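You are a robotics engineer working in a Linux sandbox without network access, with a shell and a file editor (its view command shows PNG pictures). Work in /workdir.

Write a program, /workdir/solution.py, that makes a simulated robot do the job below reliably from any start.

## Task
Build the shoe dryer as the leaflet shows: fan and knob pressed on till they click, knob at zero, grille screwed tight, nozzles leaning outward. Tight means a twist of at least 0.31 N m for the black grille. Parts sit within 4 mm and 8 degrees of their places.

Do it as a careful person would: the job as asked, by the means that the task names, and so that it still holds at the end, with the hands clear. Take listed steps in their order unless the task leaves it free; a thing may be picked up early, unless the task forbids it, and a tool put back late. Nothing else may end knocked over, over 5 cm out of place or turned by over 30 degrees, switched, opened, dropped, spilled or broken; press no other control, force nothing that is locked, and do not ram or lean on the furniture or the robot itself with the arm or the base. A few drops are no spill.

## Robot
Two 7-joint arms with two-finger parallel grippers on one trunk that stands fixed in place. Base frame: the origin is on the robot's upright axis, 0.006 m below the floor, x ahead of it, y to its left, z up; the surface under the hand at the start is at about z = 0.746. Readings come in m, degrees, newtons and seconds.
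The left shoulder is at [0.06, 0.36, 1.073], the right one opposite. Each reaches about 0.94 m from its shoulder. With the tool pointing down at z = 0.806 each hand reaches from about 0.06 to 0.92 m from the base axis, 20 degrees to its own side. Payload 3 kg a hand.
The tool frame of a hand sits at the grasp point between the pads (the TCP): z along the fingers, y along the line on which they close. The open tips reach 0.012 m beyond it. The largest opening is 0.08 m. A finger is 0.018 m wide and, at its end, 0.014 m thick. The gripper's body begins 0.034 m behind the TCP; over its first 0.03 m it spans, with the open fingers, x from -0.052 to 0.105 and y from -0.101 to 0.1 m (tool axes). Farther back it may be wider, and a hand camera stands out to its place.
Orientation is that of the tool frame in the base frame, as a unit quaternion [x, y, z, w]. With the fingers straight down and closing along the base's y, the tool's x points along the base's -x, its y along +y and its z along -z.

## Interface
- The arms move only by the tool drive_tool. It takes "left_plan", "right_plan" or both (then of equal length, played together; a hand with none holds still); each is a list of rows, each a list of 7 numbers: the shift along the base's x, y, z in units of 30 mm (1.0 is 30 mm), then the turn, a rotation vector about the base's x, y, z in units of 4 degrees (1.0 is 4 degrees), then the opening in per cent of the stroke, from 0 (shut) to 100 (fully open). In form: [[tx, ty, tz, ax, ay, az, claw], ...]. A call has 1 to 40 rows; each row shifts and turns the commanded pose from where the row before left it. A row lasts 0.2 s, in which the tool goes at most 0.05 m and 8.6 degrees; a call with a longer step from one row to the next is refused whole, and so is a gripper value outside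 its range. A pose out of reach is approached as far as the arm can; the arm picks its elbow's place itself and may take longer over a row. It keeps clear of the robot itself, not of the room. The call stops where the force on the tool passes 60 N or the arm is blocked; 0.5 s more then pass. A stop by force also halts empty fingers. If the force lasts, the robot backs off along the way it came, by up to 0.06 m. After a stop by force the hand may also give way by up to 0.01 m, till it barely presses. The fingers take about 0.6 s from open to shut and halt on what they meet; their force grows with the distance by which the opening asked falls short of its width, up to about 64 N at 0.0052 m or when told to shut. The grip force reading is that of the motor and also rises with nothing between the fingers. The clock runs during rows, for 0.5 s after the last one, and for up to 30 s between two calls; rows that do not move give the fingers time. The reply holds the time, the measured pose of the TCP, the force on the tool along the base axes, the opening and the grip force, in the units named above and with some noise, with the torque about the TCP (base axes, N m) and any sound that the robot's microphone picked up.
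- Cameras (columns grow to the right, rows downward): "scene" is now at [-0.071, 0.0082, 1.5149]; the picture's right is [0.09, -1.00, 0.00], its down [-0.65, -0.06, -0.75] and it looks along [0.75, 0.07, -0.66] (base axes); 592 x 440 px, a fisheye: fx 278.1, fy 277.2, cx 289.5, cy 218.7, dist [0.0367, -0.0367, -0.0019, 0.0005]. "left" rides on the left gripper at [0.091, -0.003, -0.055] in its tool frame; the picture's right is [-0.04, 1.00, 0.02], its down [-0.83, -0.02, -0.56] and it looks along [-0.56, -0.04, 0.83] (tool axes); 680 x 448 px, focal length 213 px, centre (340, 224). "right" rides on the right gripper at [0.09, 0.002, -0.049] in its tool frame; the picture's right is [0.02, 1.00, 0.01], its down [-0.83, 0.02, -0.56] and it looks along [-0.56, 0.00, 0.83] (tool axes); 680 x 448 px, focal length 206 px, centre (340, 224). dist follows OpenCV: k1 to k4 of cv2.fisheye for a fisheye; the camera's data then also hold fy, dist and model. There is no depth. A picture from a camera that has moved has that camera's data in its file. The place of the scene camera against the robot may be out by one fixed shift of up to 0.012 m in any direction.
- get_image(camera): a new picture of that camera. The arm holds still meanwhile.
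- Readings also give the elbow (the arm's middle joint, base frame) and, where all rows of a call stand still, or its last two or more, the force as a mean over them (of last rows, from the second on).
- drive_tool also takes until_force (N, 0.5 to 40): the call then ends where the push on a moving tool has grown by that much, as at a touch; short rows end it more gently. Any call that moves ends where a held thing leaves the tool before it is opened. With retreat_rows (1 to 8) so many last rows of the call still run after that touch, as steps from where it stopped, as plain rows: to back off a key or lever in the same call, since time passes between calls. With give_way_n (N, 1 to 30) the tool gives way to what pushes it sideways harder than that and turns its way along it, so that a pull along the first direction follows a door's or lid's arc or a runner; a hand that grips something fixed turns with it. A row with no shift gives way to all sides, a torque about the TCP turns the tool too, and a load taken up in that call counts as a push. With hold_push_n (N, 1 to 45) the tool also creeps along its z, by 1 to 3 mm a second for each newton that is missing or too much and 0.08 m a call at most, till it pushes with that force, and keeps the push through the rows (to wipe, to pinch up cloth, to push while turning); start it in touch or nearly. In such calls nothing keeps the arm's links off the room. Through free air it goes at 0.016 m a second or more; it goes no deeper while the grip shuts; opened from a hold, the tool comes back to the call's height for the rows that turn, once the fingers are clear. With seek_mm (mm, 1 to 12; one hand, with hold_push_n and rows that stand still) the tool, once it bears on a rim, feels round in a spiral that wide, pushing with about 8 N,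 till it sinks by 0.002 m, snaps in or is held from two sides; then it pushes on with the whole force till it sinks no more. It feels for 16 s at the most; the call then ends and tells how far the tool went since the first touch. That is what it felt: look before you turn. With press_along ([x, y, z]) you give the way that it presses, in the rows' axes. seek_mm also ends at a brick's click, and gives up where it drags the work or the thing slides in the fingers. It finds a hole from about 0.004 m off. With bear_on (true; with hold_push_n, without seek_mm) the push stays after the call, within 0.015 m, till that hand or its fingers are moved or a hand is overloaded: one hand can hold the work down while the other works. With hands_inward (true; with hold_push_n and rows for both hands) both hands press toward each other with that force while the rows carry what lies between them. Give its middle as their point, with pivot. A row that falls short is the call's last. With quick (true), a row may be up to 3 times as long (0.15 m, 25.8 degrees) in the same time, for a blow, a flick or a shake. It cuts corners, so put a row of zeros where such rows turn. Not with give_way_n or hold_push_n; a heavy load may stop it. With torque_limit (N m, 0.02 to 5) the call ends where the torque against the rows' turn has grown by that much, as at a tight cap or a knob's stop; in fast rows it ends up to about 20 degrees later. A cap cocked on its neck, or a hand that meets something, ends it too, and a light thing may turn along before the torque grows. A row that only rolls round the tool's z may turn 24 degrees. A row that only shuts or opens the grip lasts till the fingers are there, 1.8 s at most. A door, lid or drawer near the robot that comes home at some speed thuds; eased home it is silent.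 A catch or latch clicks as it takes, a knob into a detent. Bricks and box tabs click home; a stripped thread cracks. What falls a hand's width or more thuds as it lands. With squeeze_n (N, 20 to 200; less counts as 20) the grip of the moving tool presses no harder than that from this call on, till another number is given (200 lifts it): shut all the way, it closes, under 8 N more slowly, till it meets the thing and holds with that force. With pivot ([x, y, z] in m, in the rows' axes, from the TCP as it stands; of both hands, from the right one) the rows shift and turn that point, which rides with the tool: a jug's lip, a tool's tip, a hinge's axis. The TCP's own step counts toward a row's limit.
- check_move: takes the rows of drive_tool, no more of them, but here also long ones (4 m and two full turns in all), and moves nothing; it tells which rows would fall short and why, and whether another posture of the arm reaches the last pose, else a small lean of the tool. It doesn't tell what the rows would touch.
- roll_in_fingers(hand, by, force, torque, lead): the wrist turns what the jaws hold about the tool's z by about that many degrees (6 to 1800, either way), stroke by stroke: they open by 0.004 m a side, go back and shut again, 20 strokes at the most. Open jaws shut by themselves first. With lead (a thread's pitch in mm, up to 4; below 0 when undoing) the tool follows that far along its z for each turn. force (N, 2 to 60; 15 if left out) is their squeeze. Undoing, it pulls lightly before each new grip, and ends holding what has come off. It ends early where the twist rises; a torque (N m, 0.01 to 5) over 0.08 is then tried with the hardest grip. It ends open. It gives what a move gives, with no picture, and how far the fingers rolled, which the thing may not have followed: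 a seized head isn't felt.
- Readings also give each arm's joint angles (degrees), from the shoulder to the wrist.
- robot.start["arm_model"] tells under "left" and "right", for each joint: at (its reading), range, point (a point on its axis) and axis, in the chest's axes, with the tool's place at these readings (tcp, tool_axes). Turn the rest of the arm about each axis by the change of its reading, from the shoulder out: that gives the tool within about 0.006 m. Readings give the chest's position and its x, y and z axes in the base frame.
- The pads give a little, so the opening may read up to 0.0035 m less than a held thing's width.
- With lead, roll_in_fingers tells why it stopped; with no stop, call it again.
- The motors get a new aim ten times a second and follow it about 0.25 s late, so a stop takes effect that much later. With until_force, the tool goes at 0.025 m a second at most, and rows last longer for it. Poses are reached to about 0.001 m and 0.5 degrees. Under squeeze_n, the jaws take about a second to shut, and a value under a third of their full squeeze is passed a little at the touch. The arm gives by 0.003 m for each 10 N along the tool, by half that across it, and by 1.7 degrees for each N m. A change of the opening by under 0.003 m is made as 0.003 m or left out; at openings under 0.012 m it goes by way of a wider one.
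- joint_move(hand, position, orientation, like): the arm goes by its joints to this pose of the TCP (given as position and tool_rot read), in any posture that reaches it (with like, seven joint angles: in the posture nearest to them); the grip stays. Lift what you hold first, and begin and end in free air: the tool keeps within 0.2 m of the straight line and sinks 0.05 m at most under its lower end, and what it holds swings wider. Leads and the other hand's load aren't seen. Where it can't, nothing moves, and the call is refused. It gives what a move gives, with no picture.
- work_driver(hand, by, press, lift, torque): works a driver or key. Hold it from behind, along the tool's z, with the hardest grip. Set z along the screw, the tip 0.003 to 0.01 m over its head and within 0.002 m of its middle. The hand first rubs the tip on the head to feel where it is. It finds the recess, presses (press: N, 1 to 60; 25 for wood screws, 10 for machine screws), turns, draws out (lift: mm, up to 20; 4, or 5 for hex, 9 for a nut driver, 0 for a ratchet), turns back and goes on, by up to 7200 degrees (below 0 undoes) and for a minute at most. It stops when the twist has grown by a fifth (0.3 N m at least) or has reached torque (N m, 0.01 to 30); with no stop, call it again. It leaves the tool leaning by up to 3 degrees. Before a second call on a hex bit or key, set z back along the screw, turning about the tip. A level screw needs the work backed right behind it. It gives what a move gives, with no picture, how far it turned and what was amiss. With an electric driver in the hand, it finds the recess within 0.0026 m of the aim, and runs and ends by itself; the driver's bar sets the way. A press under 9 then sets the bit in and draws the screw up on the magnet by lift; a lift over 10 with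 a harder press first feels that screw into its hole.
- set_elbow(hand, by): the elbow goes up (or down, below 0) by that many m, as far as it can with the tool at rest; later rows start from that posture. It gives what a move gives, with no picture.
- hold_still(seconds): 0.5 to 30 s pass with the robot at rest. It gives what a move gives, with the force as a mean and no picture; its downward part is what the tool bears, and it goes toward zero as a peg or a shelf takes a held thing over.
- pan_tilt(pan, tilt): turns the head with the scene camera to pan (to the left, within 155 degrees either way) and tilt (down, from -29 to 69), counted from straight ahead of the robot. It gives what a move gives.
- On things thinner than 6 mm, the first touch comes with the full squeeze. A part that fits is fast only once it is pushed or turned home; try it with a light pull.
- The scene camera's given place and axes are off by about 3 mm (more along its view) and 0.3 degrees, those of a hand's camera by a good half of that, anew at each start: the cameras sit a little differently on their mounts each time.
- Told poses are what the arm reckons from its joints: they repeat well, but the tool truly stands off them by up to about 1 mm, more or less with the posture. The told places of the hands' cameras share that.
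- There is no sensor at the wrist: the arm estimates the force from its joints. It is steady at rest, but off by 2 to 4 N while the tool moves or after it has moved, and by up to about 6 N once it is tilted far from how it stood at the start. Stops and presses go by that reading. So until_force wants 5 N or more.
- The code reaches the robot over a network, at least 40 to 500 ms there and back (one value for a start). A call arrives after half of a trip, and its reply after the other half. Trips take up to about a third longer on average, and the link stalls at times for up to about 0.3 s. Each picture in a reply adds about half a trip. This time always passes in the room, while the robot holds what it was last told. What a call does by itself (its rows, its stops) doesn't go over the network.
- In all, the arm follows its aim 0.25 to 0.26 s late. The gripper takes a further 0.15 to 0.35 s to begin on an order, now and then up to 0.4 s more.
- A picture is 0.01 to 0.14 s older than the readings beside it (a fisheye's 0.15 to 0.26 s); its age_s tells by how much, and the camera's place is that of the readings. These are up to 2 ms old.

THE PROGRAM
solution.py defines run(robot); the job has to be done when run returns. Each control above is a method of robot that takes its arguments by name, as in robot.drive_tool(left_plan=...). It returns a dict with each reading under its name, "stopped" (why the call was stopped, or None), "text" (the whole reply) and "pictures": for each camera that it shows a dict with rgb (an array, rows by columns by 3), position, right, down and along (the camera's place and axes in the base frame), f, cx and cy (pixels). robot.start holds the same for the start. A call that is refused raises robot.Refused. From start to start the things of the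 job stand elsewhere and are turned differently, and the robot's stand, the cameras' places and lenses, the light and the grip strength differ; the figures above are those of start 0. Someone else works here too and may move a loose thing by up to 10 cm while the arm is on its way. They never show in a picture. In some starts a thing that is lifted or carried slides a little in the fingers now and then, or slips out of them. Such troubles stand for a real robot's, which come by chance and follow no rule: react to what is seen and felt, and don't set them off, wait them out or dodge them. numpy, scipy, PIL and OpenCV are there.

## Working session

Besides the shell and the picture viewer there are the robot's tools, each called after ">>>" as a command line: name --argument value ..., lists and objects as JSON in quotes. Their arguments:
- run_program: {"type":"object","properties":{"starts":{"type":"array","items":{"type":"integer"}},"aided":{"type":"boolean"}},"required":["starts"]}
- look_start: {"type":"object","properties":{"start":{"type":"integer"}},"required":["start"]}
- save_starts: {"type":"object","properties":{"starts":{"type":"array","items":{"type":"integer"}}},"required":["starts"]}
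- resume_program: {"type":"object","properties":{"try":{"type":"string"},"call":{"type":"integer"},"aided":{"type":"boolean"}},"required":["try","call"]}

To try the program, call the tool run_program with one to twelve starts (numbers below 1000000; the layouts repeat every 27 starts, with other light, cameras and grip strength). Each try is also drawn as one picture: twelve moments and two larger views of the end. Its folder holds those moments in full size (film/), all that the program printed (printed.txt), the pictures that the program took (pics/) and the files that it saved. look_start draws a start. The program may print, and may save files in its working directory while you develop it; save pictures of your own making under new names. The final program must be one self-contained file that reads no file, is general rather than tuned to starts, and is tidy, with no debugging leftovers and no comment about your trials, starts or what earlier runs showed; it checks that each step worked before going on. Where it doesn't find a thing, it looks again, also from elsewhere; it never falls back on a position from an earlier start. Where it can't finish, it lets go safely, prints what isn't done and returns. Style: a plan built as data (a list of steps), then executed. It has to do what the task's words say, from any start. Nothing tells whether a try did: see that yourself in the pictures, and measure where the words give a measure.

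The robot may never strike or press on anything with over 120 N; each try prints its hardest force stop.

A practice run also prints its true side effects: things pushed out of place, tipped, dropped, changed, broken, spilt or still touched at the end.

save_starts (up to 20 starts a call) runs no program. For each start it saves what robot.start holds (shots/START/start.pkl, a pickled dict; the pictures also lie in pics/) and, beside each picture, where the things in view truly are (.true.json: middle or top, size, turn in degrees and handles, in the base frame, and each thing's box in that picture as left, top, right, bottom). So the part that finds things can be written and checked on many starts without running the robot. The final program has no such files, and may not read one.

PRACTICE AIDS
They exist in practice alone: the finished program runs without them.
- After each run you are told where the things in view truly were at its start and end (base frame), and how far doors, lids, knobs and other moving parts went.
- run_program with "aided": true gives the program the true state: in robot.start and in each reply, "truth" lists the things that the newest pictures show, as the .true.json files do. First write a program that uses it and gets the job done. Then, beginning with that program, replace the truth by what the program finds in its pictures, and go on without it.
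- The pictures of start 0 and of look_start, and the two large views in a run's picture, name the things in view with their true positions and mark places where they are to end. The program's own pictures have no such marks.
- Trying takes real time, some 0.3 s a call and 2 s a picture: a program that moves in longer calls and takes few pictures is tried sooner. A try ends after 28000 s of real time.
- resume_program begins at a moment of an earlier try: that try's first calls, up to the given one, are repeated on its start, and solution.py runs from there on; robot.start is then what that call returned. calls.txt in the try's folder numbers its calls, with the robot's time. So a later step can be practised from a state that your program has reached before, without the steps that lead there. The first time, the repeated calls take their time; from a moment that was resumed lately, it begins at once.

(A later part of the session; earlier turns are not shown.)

View /workdir/view/a.png

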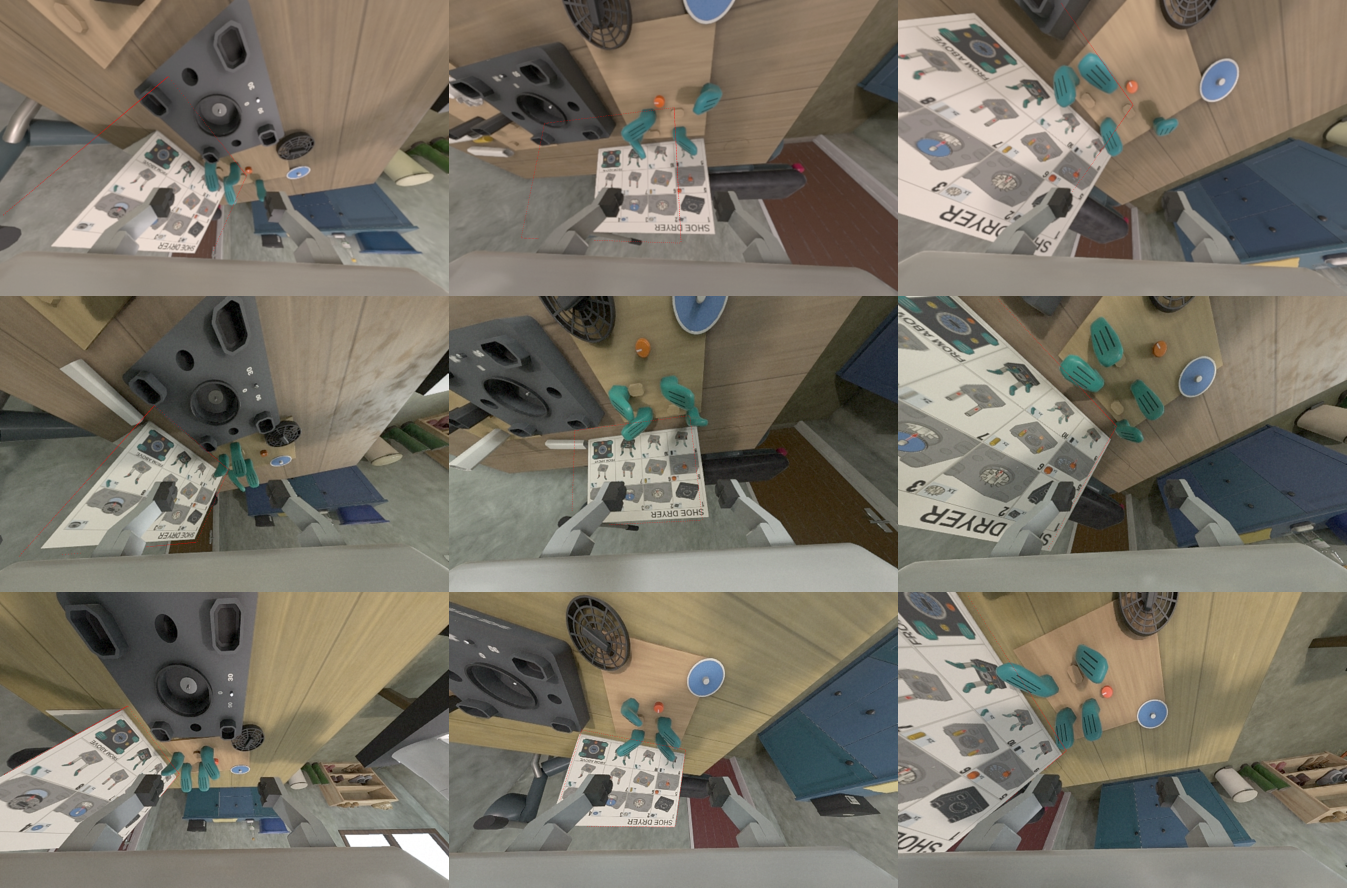

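```bash
cd /workdir; wc -l src/*.py; cat dev/build.sh; cat src/p1.py
```

```text
  310 src/p1.py
  358 src/p2.py
  268 src/p3.py
  810 src/p4.py
 1746 total
#!/bin/sh
cd /workdir; cat src/p[0-9].py > dev/main.py
if [ "$1" = final ]; then cp dev/main.py solution.py; elif [ -n "$1" ]; then cat dev/main.py dev/hook.py > solution.py; [ "$1" != hook ] && cat dev/$1.py >> solution.py; fi; true
"""Builds the shoe dryer of the leaflet.

Every thing is found by fitting its shape to the pictures of the hand cameras. For each step of PLAN a grip is
chosen that suits both where the part lies and where it goes, if need be by way of the table or the other hand.
Lengths are in mm, angles in degrees, and poses are 4 x 4 matrices in the robot's base frame.
"""
from dataclasses import dataclass
from functools import cached_property, reduce
from itertools import product

import cv2
import numpy as np
from numpy.linalg import inv, norm
from scipy.spatial import ConvexHull, cKDTree
from scipy.spatial.transform import Rotation


# ------------------------------------------------------------------------------------------------------ the plan

@dataclass(frozen=True)
class Step:
    name: str
    kind: str
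    seat: tuple           # the middle of the part's underside on the dryer's base, whose dial is at -y
    depth: float          # how far the part slides in before it sits
    turns: tuple          # the turns on the base that are all as the leaflet shows
    finish: str = "rest"  # rest, click or screw
    onto: str = None      # the step whose part carries this one, where that is not the base


ANY_TURN = tuple(range(0, 360, 15))
PLAN = [
    Step("fan", "fan", (0, 0, 30.4), 10.7, ANY_TURN, "click"),
    Step("filter", "filter", (0, 0, 60), 9.3, ANY_TURN),
    Step("grille", "grille", (0, 0, 61), 8.3, ANY_TURN, "screw"),
    Step("knob", "knob", (0, -83, 60.5), 8.7, (0,), "click"),
    Step("first cartridge", "cartridge", (-86, 0, 26), 34, ANY_TURN),
    Step("second cartridge", "cartridge", (86, 0, 26), 34, ANY_TURN),
    Step("first long duct", "long duct", (-86, 76, 60), 22, (0, 180)),
    Step("second long duct", "long duct", (86, 76, 60), 22, (0, 180)),
    Step("first high nozzle", "nozzle", (86, 76, 180), 20, (0,), onto="second long duct"),
    Step("second high nozzle", "nozzle", (-86, 76, 180), 20, (180,), onto="first long duct"),
    Step("first short duct", "short duct", (-86, -76, 60), 22, (0, 180)),
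    Step("second short duct", "short duct", (86, -76, 60), 22, (0, 180)),
    Step("first low nozzle", "nozzle", (86, -76, 120), 20, (0,), onto="second short duct"),
    Step("second low nozzle", "nozzle", (-86, -76, 120), 20, (180,), onto="first short duct"),
]


class Setback(Exception):
    """Something did not go as planned: the step has to look again and start over."""


# ------------------------------------------------------------------------------------------------------ geometry

RANDOM = np.random.default_rng(0)


def frame(change):
    """Poses from rows of three shifts and a rotation vector."""
    change = np.asarray(change, float)
    pose = np.tile(np.eye(4), change.shape[:-1] + (1, 1))
    turned = Rotation.from_rotvec(change[..., 3:].reshape(-1, 3), degrees=True).as_matrix()
    pose[..., :3, :3] = turned.reshape(change.shape[:-1] + (3, 3))
    pose[..., :3, 3] = change[..., :3]
    return pose


def shift(x=0, y=0, z=0):
    return frame(np.stack(np.broadcast_arrays(x, y, z, 0, 0, 0), -1))


def turn(x=0, y=0, z=0):
    return frame(np.stack(np.broadcast_arrays(0, 0, 0, x, y, z), -1))


def moved(pose, points):
    return points @ np.swapaxes(pose[..., :3, :3], -1, -2) + pose[..., None, :3, 3]


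def way(start, end):
    """The shift and the rotation vector, in base axes, that lead from one pose to another."""
    turned = Rotation.from_matrix(end[..., :3, :3] @ np.swapaxes(start[..., :3, :3], -1, -2))
    return np.concatenate([(end - start)[..., :3, 3], turned.as_rotvec(degrees=True)], -1)


def nudged(pose, change):
    """The pose after a shift and a turn about its own origin, both in base axes."""
    origin = shift(*np.moveaxis(pose[..., :3, 3], -1, 0))
    return origin @ frame(change) @ inv(origin) @ pose


def angle(a, b):
    return np.degrees(np.arccos(np.clip((a * b).sum(-1), -1, 1)))


def lattice(*axes):
    return np.stack(np.meshgrid(*axes, indexing="ij"), -1).reshape(-1, len(axes)).astype(float)


def circle(radius, z, count=32):
    around = np.arange(count) * 2 * np.pi / count
    radius *= 1 + (np.pi / count) ** 2 / 3
    return np.stack([radius * np.cos(around), radius * np.sin(around), np.full(count, z)], 1)


def octagon(a, b, cut, z):
    half = np.array([(a, b - cut, z), (a - cut, b, z), (cut - a, b, z), (-a, b - cut, z)])
    return np.concatenate([half, half * (-1, -1, 1)])


def oblong(x0, x1, y0, y1, z):
    return np.array([(x1, y1, z), (x0, y1, z), (x0, y0, z), (x1, y0, z)], float)


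def rounded(a, b, radius, z):
    ring = np.tile(circle(radius, z, 36), (2, 1))
    middles = oblong(radius - a, a - radius, radius - b, b - radius, 0)
    return np.concatenate([ring[9 * k:9 * k + 10] + middle for k, middle in enumerate(middles)])


def loft(rings, closed=True):
    """The triangles of a skin over rings of equally many points."""
    rings = np.array(rings, float)
    after = np.roll(rings, -1, 1)
    faces = [np.stack(corners, 2).reshape(-1, 3, 3)
             for corners in ((rings[:-1], after[:-1], after[1:]), (rings[:-1], after[1:], rings[1:]))]
    return np.concatenate(faces + ([patch(rings[0, ::-1]), patch(rings[-1])] if closed else []))


def patch(ring):
    return np.stack(np.broadcast_arrays(ring[0], ring[1:-1], ring[2:]), 1)


def lathe(profile, count=32, closed=True):
    return loft([circle(radius, z, count) for radius, z in profile], closed)


def tube(outer, inner, z0, z1):
    return loft([octagon(*size, z) for size, z in ((inner, z1), (inner, z0), (outer, z0), (outer, z1), (inner, z1))],
                closed=False)


def block(x0, x1, y0, y1, z0, z1):
    return loft([oblong(x0, x1, y0, y1, z) for z in (z0, z1)])


def scatter(faces, density):
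    """Points strewn over triangles, so many to the square mm."""
    area = norm(np.cross(faces[:, 1] - faces[:, 0], faces[:, 2] - faces[:, 0]), axis=1) / 2
    chosen = RANDOM.choice(len(faces), int(area.sum() * density), p=area / area.sum())
    return np.einsum("nk,nkj->nj", RANDOM.dirichlet((1, 1, 1), len(chosen)), faces[chosen])


# ---------------------------------------------------------------------------------------------------- the things

def base_faces():
    body = [rounded(120, 110, 12, 3), rounded(120, 110, 12, 60), circle(43, 60, 40), circle(43, 26, 40)]
    socket = tube((23, 18, 8), (19.4, 14.4, 6), 60, 82)
    return [loft(body), patch(circle(16, 30, 20)), lathe([(3, 60), (3, 68.5)], 12) + (0, -83, 0),
            lathe([(49.3, 60), (49.3, 69.3), (46.5, 69.3), (46.5, 60)], 40, closed=False),
            *(socket + (x, y, 0) for x, y in product((-86, 86), (-76, 76))),
            *(patch(circle(13.4, 60, 24)) + (x, 0, 0) for x in (-86, 86))]


def leaflet_faces():
    return [moved(turn(y=-60), block(0, 322, -210, 210, 0, 0.5))]


def fan_faces():
    blade = loft([[(39, 4.3, z), (26.6, -1, z), (26.6, -2.6, z), (39, 2.7, z)] for z in (2, 14)])
    return [lathe([(40, 0), (40, 2), (9, 2), (9, 27)]), *(moved(turn(z=a), blade) for a in range(0, 360, 30))]


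def filter_faces():
    return [lathe([(45.6, 0), (45.6, 4)], 40), patch(circle(42, 4, 40)), lathe([(8, 4), (8, 15)], 20)]


def grille_faces():
    hoops = [lathe([(a, z), (b, z), (b, 21), (a, 21), (a, z)], 36, closed=False)
             for a, b, z in ((50.4, 53, 0), (40, 42, 19), (31, 33, 19), (22, 24, 19))]
    spokes = [moved(turn(z=a), block(13, 51, -1.2, 1.2, 19, 21)) for a in range(0, 360, 30)]
    return [lathe([(14, 19), (14, 21)], 20), block(-21, 21, -6.2, 6.2, 21, 34), *hoops, *spokes]


def knob_faces():
    return [lathe([(13.7, 0), (13.7, 15), (13.3, 16.7)]), patch(oblong(-1.2, 1.2, 2, 12.5, 17.5))]


def cartridge_faces():
    return [lathe([(12.5, 0.2), (12.8, 2), (12.8, 48), (12.5, 49.8)])]


def duct_faces(length):
    return [tube((19, 14, 6.2), (16, 11, 4.4), 0, length)]


def nozzle_faces():
    sections = [(-0.4, 22, 0, 22.9, 17.6), (0.9, 33, 6, 20.2, 17.8), (4.4, 43.9, 14, 17.3, 18.8),
                (10.6, 55.7, 24, 13.2, 21.2), (19.7, 68.6, 32, 11.2, 22.9), (29.7, 81.5, 36, 9.3, 23),
                (39.2, 92.1, 38, 7, 21.3), (44.4, 98.6, 40, 6, 15.9), (45.9, 101.9, 40, 3, 10.5)]
    ring = circle(1, 0, 20).round(9)
    ring = np.sign(ring) * abs(ring / ring.max()) ** 0.51
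    mouth, collar = (19.4, 14.4, 6), (22.5, 17.5, 7.8)
    return [loft([octagon(*mouth, 19.5), octagon(*mouth, 0), octagon(*collar, 0), octagon(*collar, 22)]),
            loft([moved(shift(x, 0, z) @ turn(y=lean), ring * (a, b, 0)) for x, z, lean, a, b in sections])]


@dataclass(frozen=True)
class Kind:
    """A thing at its nominal size. Turns are rotation vectors."""
    colour: str
    faces: list
    rests: tuple = ((0, 0, 0),)  # the turns in which it lies on a table
    alike: tuple = ()            # turns that leave its outline much the same
    marks: tuple = ()            # light points, dark points and the turns that they alone tell apart
    holds: tuple = ()            # middle of the hold, width, how far the fingertips pass it, turns of the jaws, poorness
    swing: float = 180           # how far it may stand turned, either way
    reversible: bool = False     # whether either end may go in
    hollow: bool = False         # whether it may stand on a peg


def spun(*angles, lean=0):
    return tuple(tuple(way(np.eye(4), turn(y=lean) @ turn(z=a))[3:]) for a in angles)


def duct_kind(colour, length):
    places = ((length - 18, 12, 0), (18, 12, 0), (length - 12, 6, 0.4), (12, 6, 0.4), (length / 2, 6, 0.3))
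    return Kind(colour, duct_faces(length), (UPRIGHT, (90, 0, 0), (0, 90, 0)), spun(45, 90, 135),
                reversible=True, hollow=True,
                holds=tuple(((0, 0, z), width, beyond, spun(a, a + 180), poorness + a / 400)
                            for (z, beyond, poorness), (width, a) in product(places, ((28, 0), (38, 90)))))


UPRIGHT, OVERTURNED = (0, 0, 0), (180, 0, 0)
ACROSS, ALL_ROUND = spun(0, 180), spun(*range(0, 360, 30))
LABELS = np.concatenate([lattice((-3, -1, 1, 3), (-2, 0, 2), 60) + at for at in ((0, -63, 0), (-27, -81, 0), (27, -81, 0))])
POINTER = lattice((-0.3, 0.3), range(5, 12), 17)
KINDS = {
    "base": Kind("grey", base_faces(), alike=spun(90), marks=(LABELS, LABELS * (1, -1, 1), spun(180)),
                 holds=tuple(((x, y, 74), 36, 8, ACROSS, 0) for x, y in product((-86, 86), (-76, 76)))),
    "leaflet": Kind("paper", leaflet_faces(), swing=30),
    "nozzle": Kind("teal", nozzle_faces(), (UPRIGHT, UPRIGHT, (0, -131, 0), (0, 75, 0), (87, 0, 0), (-87, 0, 0)),
                   hollow=True,
                   holds=(((25, 0, 76), 46, 12, ACROSS, 0), ((31, 0, 83), 46, 5, ACROSS, 1), ((17, 0, 65), 45, 7, ACROSS, 0.7),
                          ((0.5, 0, 28), 35.4, 12, ACROSS, 0), ((0, 0, 12), 35, 8, ACROSS, 0.5),
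                          ((0, 0, 12), 45, 8, spun(90, 270), 0.5), ((22, 0, 71.5), 23, 8, spun(90, 270, lean=35), 1.5),
                          *(((27, y, 78), 19.6, 6, spun(a, lean=36), 2.5) for y, a in product((-8, 8), (90, 270))))),
    "filter": Kind("blue", filter_faces(), holds=(((0, 0, 11), 16, 4.5, ALL_ROUND, 0),)),
    "knob": Kind("orange", knob_faces(), marks=(POINTER, POINTER * (12, 1, 1), spun(*range(10, 360, 10))),
                 holds=(((0, 0, 11), 28, 6, ALL_ROUND, 0),)),
    "fan": Kind("white", fan_faces(), holds=(((0, 0, 21.5), 18, 5.5, ALL_ROUND, 0),)),
    "long duct": duct_kind("white", 140),
    "grille": Kind("black", grille_faces(), (UPRIGHT, OVERTURNED), spun(30, 60, 90, 120, 150),
                   holds=(((0, 0, 29), 12.4, 5.5, ACROSS, 0),)),
    "short duct": duct_kind("black", 80),
    "cartridge": Kind("yellow", cartridge_faces(), (UPRIGHT, (90, 0, 0), OVERTURNED),
                      marks=(np.vstack([circle(5, 50), circle(11, 50)]), circle(8.1, 50, 64), (OVERTURNED,)),
                      holds=(*(((0, 0, z), 25.6, 6, ALL_ROUND, 0) for z in (43, 8)),
                             ((0, 0, 25), 49.6, 6, ((90, 0, 0), (-90, 0, 0)), 0.5))),
}


class Shape:
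    """A kind of thing at the size of this kit, with its edges and points on and around it."""

    def __init__(self, name, scale):
        self.name, self.kind, self.scale = name, KINDS[name], scale
        self.faces = np.concatenate(self.kind.faces) * scale
        normals = np.cross(self.faces[:, 1] - self.faces[:, 0], self.faces[:, 2] - self.faces[:, 0])
        normals /= norm(normals, axis=1, keepdims=True) + 1e-12
        sides = {}
        for face, normal in zip(self.faces.round(4).tolist(), normals):
            for k in range(3):
                sides.setdefault(tuple(sorted((tuple(face[k]), tuple(face[k - 1])))), []).append(normal)
        flanks = np.array([(pair[0], pair[-1]) for pair in sides.values()])
        flat = np.where([len(pair) > 1 for pair in sides.values()], flanks.prod(1).sum(1), 0)
        bent = flat < 0.9999
        self.edges, self.flanks, self.sharp = np.array(list(sides))[bent], flanks[bent], flat[bent] < 0.8
        hull = ConvexHull(np.unique(self.faces.reshape(-1, 3), axis=0))
        self.corners = hull.points[hull.vertices]
        self.middle = (hull.min_bound + hull.max_bound) / 2
        self.radius = norm(self.corners - self.middle, axis=1).max()
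        self.skin = scatter(self.faces, min(1.0, 60 / self.radius))
        rim = max(5.0, self.radius / 10)
        near = RANDOM.uniform(hull.min_bound - 2 * rim, hull.max_bound + 2 * rim, (2000, 3))
        outside = (near @ hull.equations[:, :3].T + hull.equations[:, 3]).max(1)
        self.halo = near[abs(outside - 1.2 * rim) < 0.6 * rim][:90]
        self.core = self.middle + 0.92 * (self.skin[:70] - self.middle)

    def about_middle(self, change):
        return shift(*self.middle) @ change @ shift(*-self.middle)


@dataclass(eq=False)
class Thing:
    shape: Shape
    pose: np.ndarray

    @property
    def middle(self):
        return moved(self.pose, self.shape.middle)[0]

    @property
    def foot(self):
        return moved(self.pose, self.shape.corners)[:, 2].min()

    @property
    def top(self):
        return moved(self.pose, self.shape.corners)[:, 2].max()
```

```bash
cd /workdir; cat src/p2.py
```

```text
# -------------------------------------------------------------------------------------------------------- vision

HANDS = ("left", "right")


def tool_pose(reading, hand):
    turned = Rotation.from_quat(reading[hand + "_tool_rot"]).as_rotvec(degrees=True)
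    return frame([*np.multiply(reading[hand + "_position"], 1000), *turned])


def gripper_faces(opening):
    """The fingers and the gripper's body in the tool frame, a little oversize: what they hide from a camera."""
    finger = loft([oblong(-13, 13, 8, 29, -38), oblong(-12, 12, 12, 28, -20), oblong(-11, 11, 4, 18, -8),
                   oblong(-11, 11, 1.5, 18, -7), oblong(-11, 11, 1.5, 16, 14)]) + (0, opening / 2, 0)
    return np.concatenate([finger, finger * (-1, -1, 1), block(-21, 21, -102, 102, -70, -33)])


def ramp(value, start, end):
    return np.clip((value - start) / (end - start), 0, 1)


def closed(image, size):
    return cv2.morphologyEx(image, cv2.MORPH_CLOSE, np.ones((size, size)))


class View:
    """A picture of a hand camera. mounts holds for each camera how it truly sits against its told place."""

    def __init__(self, hand, picture, reading, mounts):
        self.hand, self.mounts, self.rgb = hand, mounts, np.asarray(picture["rgb"])
        axes = Rotation.from_matrix(np.transpose([picture[key] for key in ("right", "down", "along")]))
        self.told = frame([*np.multiply(picture["position"], 1000), *axes.as_rotvec(degrees=True)])
        self.focus, self.centre = picture["f"], np.array([picture["cx"], picture["cy"]]) - 0.5
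        self.light = cv2.GaussianBlur((self.rgb.astype(np.float32) / 255) ** 2.2, (0, 0), 0.6)
        self.tool, self.opening = tool_pose(reading, hand), reading[hand + "_gripper_width"] * 1000
        self.grippers = np.concatenate([moved(tool_pose(reading, h), gripper_faces(reading[h + "_gripper_width"] * 1000))
                                        for h in HANDS])

    @property
    def inward(self):
        """From the base frame to the camera's."""
        return inv(self.told @ self.mounts[self.hand])

    def pixel(self, points):
        return self.centre + self.focus * points[..., :2] / np.maximum(points[..., 2:], 0.1)

    def shows(self, points):
        return (abs(self.pixel(points) - self.centre) < self.centre - 4).all(-1) & (points[..., 2] > 15)

    def sample(self, image, points):
        column, row = np.moveaxis(np.clip(self.pixel(points) + 0.5, 0, 2 * self.centre).astype(int), -1, 0)
        return image[row, column]

    def visible(self, points, things):
        """Which of these points in the camera's frame neither the things nor the grippers hide."""
        seen = self.shows(points)
        if seen.any():
            faces = moved(self.inward, np.concatenate([self.grippers] + [moved(t.pose, t.shape.faces) for t in things]))
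            spots, corners = self.pixel(points[seen]), self.pixel(faces)
            faces = faces[((corners.max(1) >= spots.min(0)) & (corners.min(1) <= spots.max(0))).all(1)]
            cones = inv(faces[np.linalg.det(faces) < -1e-3]).astype(np.float32)
            rays = (points[seen] * (1 - 1.2 / norm(points[seen], axis=1, keepdims=True))).astype(np.float32)
            a, b, c = (rays @ cones[:, :, k].T for k in range(3))
            seen[seen] = ~((a > 0) & (b > 0) & (c > 0) & (a + b + c > 1)).any(1)
        return seen

    def covered(self, things):
        """The pixels that these things and the grippers take up."""
        mask = np.zeros(self.rgb.shape[:2], np.uint8)
        inward = self.inward
        for points in [*moved(inward, self.grippers), *(moved(inward @ t.pose, t.shape.corners) for t in things)]:
            if (points[:, 2] > 5).sum() > 2:
                cv2.fillConvexPoly(mask, cv2.convexHull(self.pixel(points[points[:, 2] > 5]).round().astype(np.int32)), 1)
        return cv2.dilate(mask, np.ones((3, 3))) > 0

    @cached_property
    def grain(self):
        shade = np.log(self.light.mean(2) + 0.002)
        return np.clip(cv2.GaussianBlur(shade, (0, 0), 1) - cv2.GaussianBlur(shade, (0, 0), 2.5), -0.012, 0.012)

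    @cached_property
    def colours(self):
        """How well each pixel has each colour, with the fingers as white and the wood as the measure of brightness."""
        image = np.log(cv2.GaussianBlur(self.rgb.astype(np.float32), (0, 0), 0.8) + 6)
        fingers = lattice(9, np.outer((-1, 1), self.opening / 2 + np.arange(17, 23)).ravel(), range(-28, -16))
        white = np.median(self.sample(image, moved(self.inward @ self.tool, fingers)), 0)
        red, green, blue = np.moveaxis(image - white, -1, 0)
        warm = red - blue
        wood = warm >= np.clip(0.12, *np.percentile(warm, (45, 85)))
        tint = max(0.12, np.median(warm[wood]))
        dark, pale = red - np.median(red[wood]), blue - np.median(blue[wood])
        plain = ramp(warm, 0.8 * tint + 0.02, 0.45 * tint + 0.02) * ramp(green - red, 0.25, 0.12)
        sunk = red - closed(red, 45)
        black = ramp(dark + 1.5 * sunk - 0.6 * plain, -0.7, -1.4) * ramp(green - red, 0.3, 0.15)
        printed = ramp(cv2.morphologyEx(green, cv2.MORPH_GRADIENT, np.ones((13, 13))), 0.2, 0.4)
        reddish = red - green - 0.1 * (green - blue)
        return {"teal": ramp(green - red, 0.15, 0.35) * ramp(blue - green - 0.5 * (green - red), 0.05, -0.05),
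                "blue": ramp(blue - green, 0.08, 0.18) * ramp(blue - red, 0.2, 0.35),
                "orange": ramp(reddish, 0.28, 0.45),
                "yellow": ramp(warm - tint, 0.25, 0.55) * ramp(reddish, 0.45, 0.3),
                "white": plain * ramp(pale, -0.3, 0.05),
                "paper": closed(plain * printed * ramp(pale, -0.1, 0.25), 21),
                "grey": plain * ramp(dark, -0.1, -0.35),
                "black": closed(black, 5)}


class Outline:
    """Points along the visible edges of a thing, and the edges that the picture has across each of them."""

    def __init__(self, thing, view, others, reach):
        shape, self.view = thing.shape, view
        pose = view.inward @ thing.pose
        ends = moved(pose, shape.edges)
        facing = np.einsum("ekj,ej->ek", shape.flanks @ pose[:3, :3].T, ends[:, 0]) < 0
        ends = ends[((facing[:, 0] != facing[:, 1]) | (shape.sharp & facing[:, 0])) & (ends[..., 2] > 15).all(1)]
        runs = view.pixel(ends[:, 1]) - view.pixel(ends[:, 0])
        lengths = np.clip(norm(runs, axis=1), 1e-9, 600)
        marks = np.arange(1, lengths.sum() - 1, max(2.5, lengths.sum() / 1500))
        edge = np.searchsorted(np.cumsum(lengths), marks)
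        left = ((np.cumsum(lengths)[edge] - marks) / lengths[edge])[:, None]
        points = ends[edge, 0] * left + ends[edge, 1] * (1 - left)
        seen = view.visible(points, [thing, *others])
        self.points, along = points[seen], runs[edge[seen]]
        if not len(self.points):
            return
        along /= norm(along, axis=1, keepdims=True)
        across = along[:, ::-1] * (1, -1)
        depth = self.points[:, 2:]
        self.slope = np.hstack([across, -(across * self.points[:, :2]).sum(1, keepdims=True) / depth]) * view.focus / depth
        self.zoom = view.focus / np.median(depth)
        self.reach = int(np.clip(reach * self.zoom + 3, 4, 40))
        steps = np.arange(-self.reach - 1, self.reach + 1.1, 0.5)
        lines = view.pixel(self.points)[:, None] + across[:, None] * steps[:, None]
        strips = [cv2.remap(view.light, (lines + k * along[:, None]).astype(np.float32), None, cv2.INTER_CUBIC,
                            borderMode=cv2.BORDER_REPLICATE) for k in (-1, 0, 1)]
        light = sum(strips) / 3
        rise = norm(light[:, 2:] - light[:, :-2], axis=2)
        before, here, after = rise[:, :-2], rise[:, 1:-1], rise[:, 2:]
        peak = (here >= before) & (here > after)
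        askew = norm(strips[2] - strips[0], axis=2)[:, 2:-2] / 2
        contrast = (here - askew) / (abs(light[:, 2:-2]).mean(2) + 0.004) ** 0.7
        self.strength = peak * np.sqrt(ramp(contrast, 0.03, 0.25))
        self.offset = steps[2:-2] + peak * 0.25 * (after - before) / np.maximum(2 * here - before - after, 1e-9)

    def motion(self, anchor):
        """Pixels that each point goes across its edge for each mm and degree of a change in the frame anchor."""
        to_anchor = inv(self.view.inward @ anchor)
        slope = self.slope @ to_anchor[:3, :3].T
        return np.hstack([slope, np.radians(np.cross(moved(to_anchor, self.points), slope))])

    def swelling(self, middle):
        """Pixels that each point goes across its edge as the thing grows about this middle."""
        return (self.slope * (self.points - moved(self.view.inward, middle))).sum(1, keepdims=True)

    def pull(self, expected, blur):
        """For each point, the weight of the picture's edges near the expected offset and their mean offset."""
        weights = self.strength * np.exp(-0.5 * ((self.offset - expected[:, None]) / blur) ** 2)
        total = weights.sum(1) + 1e-9
        return total / (total + 0.3), (weights * self.offset).sum(1) / total

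    def merit(self, expected, blur):
        """How much edge each column of expected offsets meets."""
        kernel = np.exp(-0.5 * (np.arange(-12, 13) / 2 / blur) ** 2)[None]
        response = np.minimum(cv2.filter2D(self.strength, -1, kernel, borderType=cv2.BORDER_CONSTANT), 1)
        response[:, [0, -1]] = 0
        index = np.clip(2 * (expected + self.reach) + 0.5, 0, response.shape[1] - 1).astype(int)
        return np.take_along_axis(response, index, 1).sum(0)


def outlines(thing, views, others, reach):
    found = [Outline(thing, view, others, reach) for view in views]
    return [outline for outline in found if len(outline.points) > 8]


def best_guess(lines, motions, spread):
    """The change within the spread that puts the outlines on the most edge, by a search that narrows down."""
    guesses, count = np.zeros((1, 6)), sum(map(len, motions))
    for width, brood, blur in ((1, 1500, 1.6), (0.4, 40, 1.3), (0.2, 30, 1), (0.08, 30, 0.7)):
        guesses = np.concatenate([guesses, np.repeat(guesses, brood, 0)])
        guesses[len(guesses) // (brood + 1):] += RANDOM.normal(0, width * spread, (len(guesses) // (brood + 1) * brood, 6))
        merit = sum(line.merit(motion @ guesses.T, blur) for line, motion in zip(lines, motions)) / count
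        guesses = guesses[np.argsort(0.002 * ((guesses / spread) ** 2).sum(1) - merit)[:12]]
    return guesses[0]


def least_squares(lines, motions, change, spread, prior, blurs):
    for blur in blurs:
        weights, offsets = np.hstack([line.pull(motion @ change, blur) for line, motion in zip(lines, motions)])
        rows = np.concatenate(motions)
        change = np.linalg.solve(rows.T * weights @ rows + np.diag(spread ** -2.0),
                                 rows.T @ (weights * offsets) + prior / spread ** 2)
    return change


def fit(thing, views, others, spread, anchor=None, search=True):
    """The thing with its edges laid on the pictures'. spread: how far it may be off, in the frame anchor."""
    anchor = shift(*thing.middle) if anchor is None else anchor
    spread, total = np.maximum(spread, 1e-3), np.zeros(6)
    fitted = Thing(thing.shape, thing.pose)
    for wide in (search, False):
        reach = 2.5 * (spread[:3].max() + np.radians(spread[3:].max()) * thing.shape.radius / 2)
        lines = outlines(fitted, views, others, reach if wide else 1)
        if not lines:
            break
        motions = [line.motion(anchor) for line in lines]
        change = best_guess(lines, motions, spread) if wide else np.zeros(6)
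        motions = [np.hstack([motion, line.swelling(fitted.middle)]) for line, motion in zip(lines, motions)]
        change = least_squares(lines, motions, np.append(change, 0), np.append(0.7 * spread, 0.3 / thing.shape.radius),
                               np.append(-total, 0), (1.2, 1, 0.8, 0.6, 0.5, 0.5))[:6]
        fitted.pose = anchor @ frame(change) @ inv(anchor) @ fitted.pose
        total += change
    return fitted


def likeness(thing, views, others, coloured=1):
    """From 0 to 1, how well the pictures show the thing; None where it is hidden. coloured: how much its colour counts."""
    lines = outlines(thing, views, others, 0)
    if sum(len(line.points) for line in lines) <= 0.3 * sum(len(line.points) for line in outlines(thing, views, [], 0)):
        return None
    edges = np.concatenate([(line.strength * np.exp(-line.offset ** 2 / max(1, line.zoom))).max(1) for line in lines])
    colour = [[0.5]]
    for view in (line.view for line in lines if coloured):
        points = moved(view.inward @ thing.pose, thing.shape.skin[:400])
        colour.append(view.sample(view.colours[thing.shape.kind.colour], points[view.visible(points, [thing, *others])]))
    return edges.mean() * (1 - coloured * ramp(np.concatenate(colour).mean(), 0.5, 0.05))


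def marking(thing, views, others):
    """How clearly the light and the dark marks of the thing are where they belong; 0 where they are hidden."""
    total = 0
    for view in views:
        pose = view.inward @ thing.pose
        points = moved(pose, np.array(thing.shape.kind.marks[:2]) * thing.shape.scale)
        seen = view.visible(points.reshape(-1, 3), [thing, *others]).reshape(2, -1)
        if seen.mean(1).min() > 0.5:
            light, dark = (np.log(view.sample(view.light[..., 1], p[s]) + 0.002).mean() for p, s in zip(points, seen))
            squarely = max(0, -pose[:3, 2] @ points[0, 0] / norm(points[0, 0]) - 0.2)
            total += (light - dark - 0.15) * squarely * min(1, (250 / points[0, 0, 2]) ** 2)
    return total


def ground_stays(part, before, after):
    """From 0 to 1, how clearly the wood grain around the part's foot is in the same place in both views."""
    ground = part.pose[:3, 3] * (1, 1, 0) + lattice(range(-60, 61), range(-60, 61), part.foot)
    old, new = (moved(view.inward, ground) for view in (before, after))
    bare = cv2.erode(np.uint8(~before.covered([part])), np.ones((13, 13))) > 0
    telling = (before.shows(old) & before.shows(new) & before.sample(bare, old) & before.sample(bare, new)
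               & (norm(before.pixel(old) - before.pixel(new), axis=1) > 2))
    if telling.sum() < 500:
        return 0
    return max(0, np.corrcoef(before.sample(before.grain, old[telling]), after.sample(after.grain, new[telling]))[0, 1])


def twins(thing, turns):
    return [thing] + [Thing(thing.shape, thing.pose @ thing.shape.about_middle(turn(*vector))) for vector in turns]


def as_marked(thing, views, others, bias):
    """The thing, turned so that its marks are where the pictures show them."""
    marks = thing.shape.kind.marks
    return max(twins(thing, marks[2]), key=lambda twin: marking(twin, views, others) + bias(twin)) if marks else thing


def calibrate(base, views, others):
    """The base with its true size and pose. Corrects the mounts of the cameras so that all views agree on it."""
    spread = np.array([3, 3, 3, 0.05, 0.05, 1, 0.03] + [2, 2, 3, 0.25, 0.25, 0.25] * 2)
    mounts = views[0].mounts
    for blurs in ((2.5, 2.5, 2, 2, 1.5, 1.5), (1.5, 1.2, 1, 1, 0.8, 0.8), (0.7, 0.6, 0.5, 0.5)):
        lines, motions = outlines(base, views, others, 5), []
        for line in lines:
            motion = np.zeros((len(line.points), 19))
            motion[:, :7] = np.hstack([line.motion(base.pose), line.swelling(base.pose[:3, 3])])
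            first = 7 + 6 * HANDS.index(line.view.hand)
            motion[:, first:first + 6] = -line.motion(inv(line.view.inward))
            motions.append(motion)
        level = np.degrees(np.cross((0, 0, 1), base.pose[2, :3]))
        prior = np.concatenate([np.zeros(3), level, [0], *(way(mounts[hand], np.eye(4)) for hand in HANDS)])
        change = least_squares(lines, motions, np.zeros(19), spread, prior, blurs)
        base = Thing(Shape("base", base.shape.scale * (1 + change[6])), base.pose @ frame(change[:6]))
        for hand, correction in zip(HANDS, change[7:].reshape(2, 6)):
            mounts[hand] = mounts[hand] @ frame(correction)
    return base


def sightings(shape, views, known, area, levels, tumbled=False):
    """Poses over the area and on one of the levels at which all views show the shape's colour, the best first."""
    plain = ("white", "paper", "grey", "black")
    confusing = [t for t in known if t.shape.kind.colour in (plain if shape.kind.colour in plain else shape.kind.colour)]
    evidence = []
    for view in views:
        colour = view.colours[shape.kind.colour]
        weight = np.where(view.covered(known), colour, 1) * ~view.covered(confusing)
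        weight[[0, -1]] = weight[:, [0, -1]] = 0
        evidence.append(np.dstack([colour * weight, weight]))

    def filled(points):
        total = sum(view.sample(image, moved(view.inward, points.reshape(-1, 3))) for view, image in zip(views, evidence))
        return ((total[:, 0] / (total[:, 1] + 0.5)) ** 3).reshape(points.shape[:-1])

    def dropped(poses, level):
        poses[:, 2, 3] = level - (poses[:, 2, :3] @ shape.corners.T).min(1)
        return poses, filled(moved(poses, shape.core)).mean(1) - filled(moved(poses, shape.halo)).mean(1)

    count, kept, brood = 1440, 24, 12
    seeds = lattice(*(np.arange(low, high, 7) for low, high in area), min(levels) + np.array([15, 40, 75]))
    chance = filled(seeds) ** 2 + 1e-12
    seeds = seeds[RANDOM.choice(len(seeds), count, p=chance / chance.sum())]
    rests = RANDOM.normal(0, 90, (count, 3)) if tumbled else np.resize(shape.kind.rests, (count, 3))
    poses = shift(*seeds.T) @ turn(z=shape.kind.swing * RANDOM.uniform(-1, 1, count)) @ turn(*rests.T) @ shift(*-shape.middle)
    level = RANDOM.choice(levels, count)
    poses, merit = dropped(poses, level)
    best = merit.reshape(-1, kept).argmax(0) * kept + np.arange(kept)
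    poses, level = poses[best], np.repeat(level[best], brood)
    for width in (1, 1, 0.7, 0.5, 0.35, 0.25, 0.15):
        spread = width * np.array([shape.radius / 7, shape.radius / 7, 0, 20 * tumbled, 20 * tumbled, 25])
        changes = RANDOM.normal(0, spread, (kept, brood, 6))
        changes[:, 0] = 0
        middles = shift(*moved(poses, shape.middle[None]).T).swapaxes(0, 1)
        poses, merit = dropped((middles @ frame(changes) @ inv(middles) @ poses[:, None]).reshape(-1, 4, 4), level)
        best = merit.reshape(kept, brood).argmax(1) + brood * np.arange(kept)
        poses, merit = poses[best], merit[best]
    found = []
    for k in np.argsort(-merit):
        body = moved(poses[k], shape.core)
        if merit[k] > max(0.03, 0.4 * merit.max()) and all(
                cKDTree(moved(t.pose, shape.skin[:1500])).query(body)[0].mean() > shape.radius / 12 for t in found):
            found.append(Thing(shape, poses[k]))
    return found


def levelled(thing):
    """The thing tipped about its middle into the nearest way in which it rests on a table."""
    ups = turn(*np.transpose(thing.shape.kind.rests))[:, 2, :3] @ thing.pose[:3, :3].T
    up = max((*ups, *-ups), key=lambda axis: axis[2])
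    tip = np.cross(up, (0, 0, 1))
    tip *= angle(up, np.eye(3)[2]) / (norm(tip) + 1e-12) * (up[2] > 0.98)
    return Thing(thing.shape, shift(*thing.middle) @ turn(*tip) @ shift(*-thing.middle) @ thing.pose)


def recognise(guess, views, others, spread):
    """The best fit near a guess, of all the turns in which the thing looks alike, and its likeness."""
    shape = guess.shape
    views = sorted((v for v in views if v.shows(moved(v.inward, guess.middle))[0]),
                   key=lambda v: norm(v.told[:3, 3] - guess.middle))[:5]
    others = [t for t in others if norm(t.middle - guess.middle) < t.shape.radius + shape.radius + 120]

    def best_of(things):
        return max(((likeness(thing, views, others) or 0, thing) for thing in things), key=lambda pair: pair[0])

    first = fit(guess, views, others, spread)
    thing = best_of([first] + [fit(twin, views, others, spread) for twin in twins(first, shape.kind.alike)])[1]
    thing = as_marked(thing, views, others, lambda twin: 0.2 * twin.pose[2, 2])
    score, thing = best_of([thing, fit(thing, views, others, np.divide(spread, 2))])
    flat_score, flat = best_of([fit(levelled(thing), views, others, (1, 1, 1, 0, 0, 3), search=False)])
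    tipped = norm(way(thing.pose, flat.pose)[3:5]) > 3.5 and score > flat_score + 0.04
    return (0.85 * score, thing) if tipped else (max(score, flat_score), flat)
```

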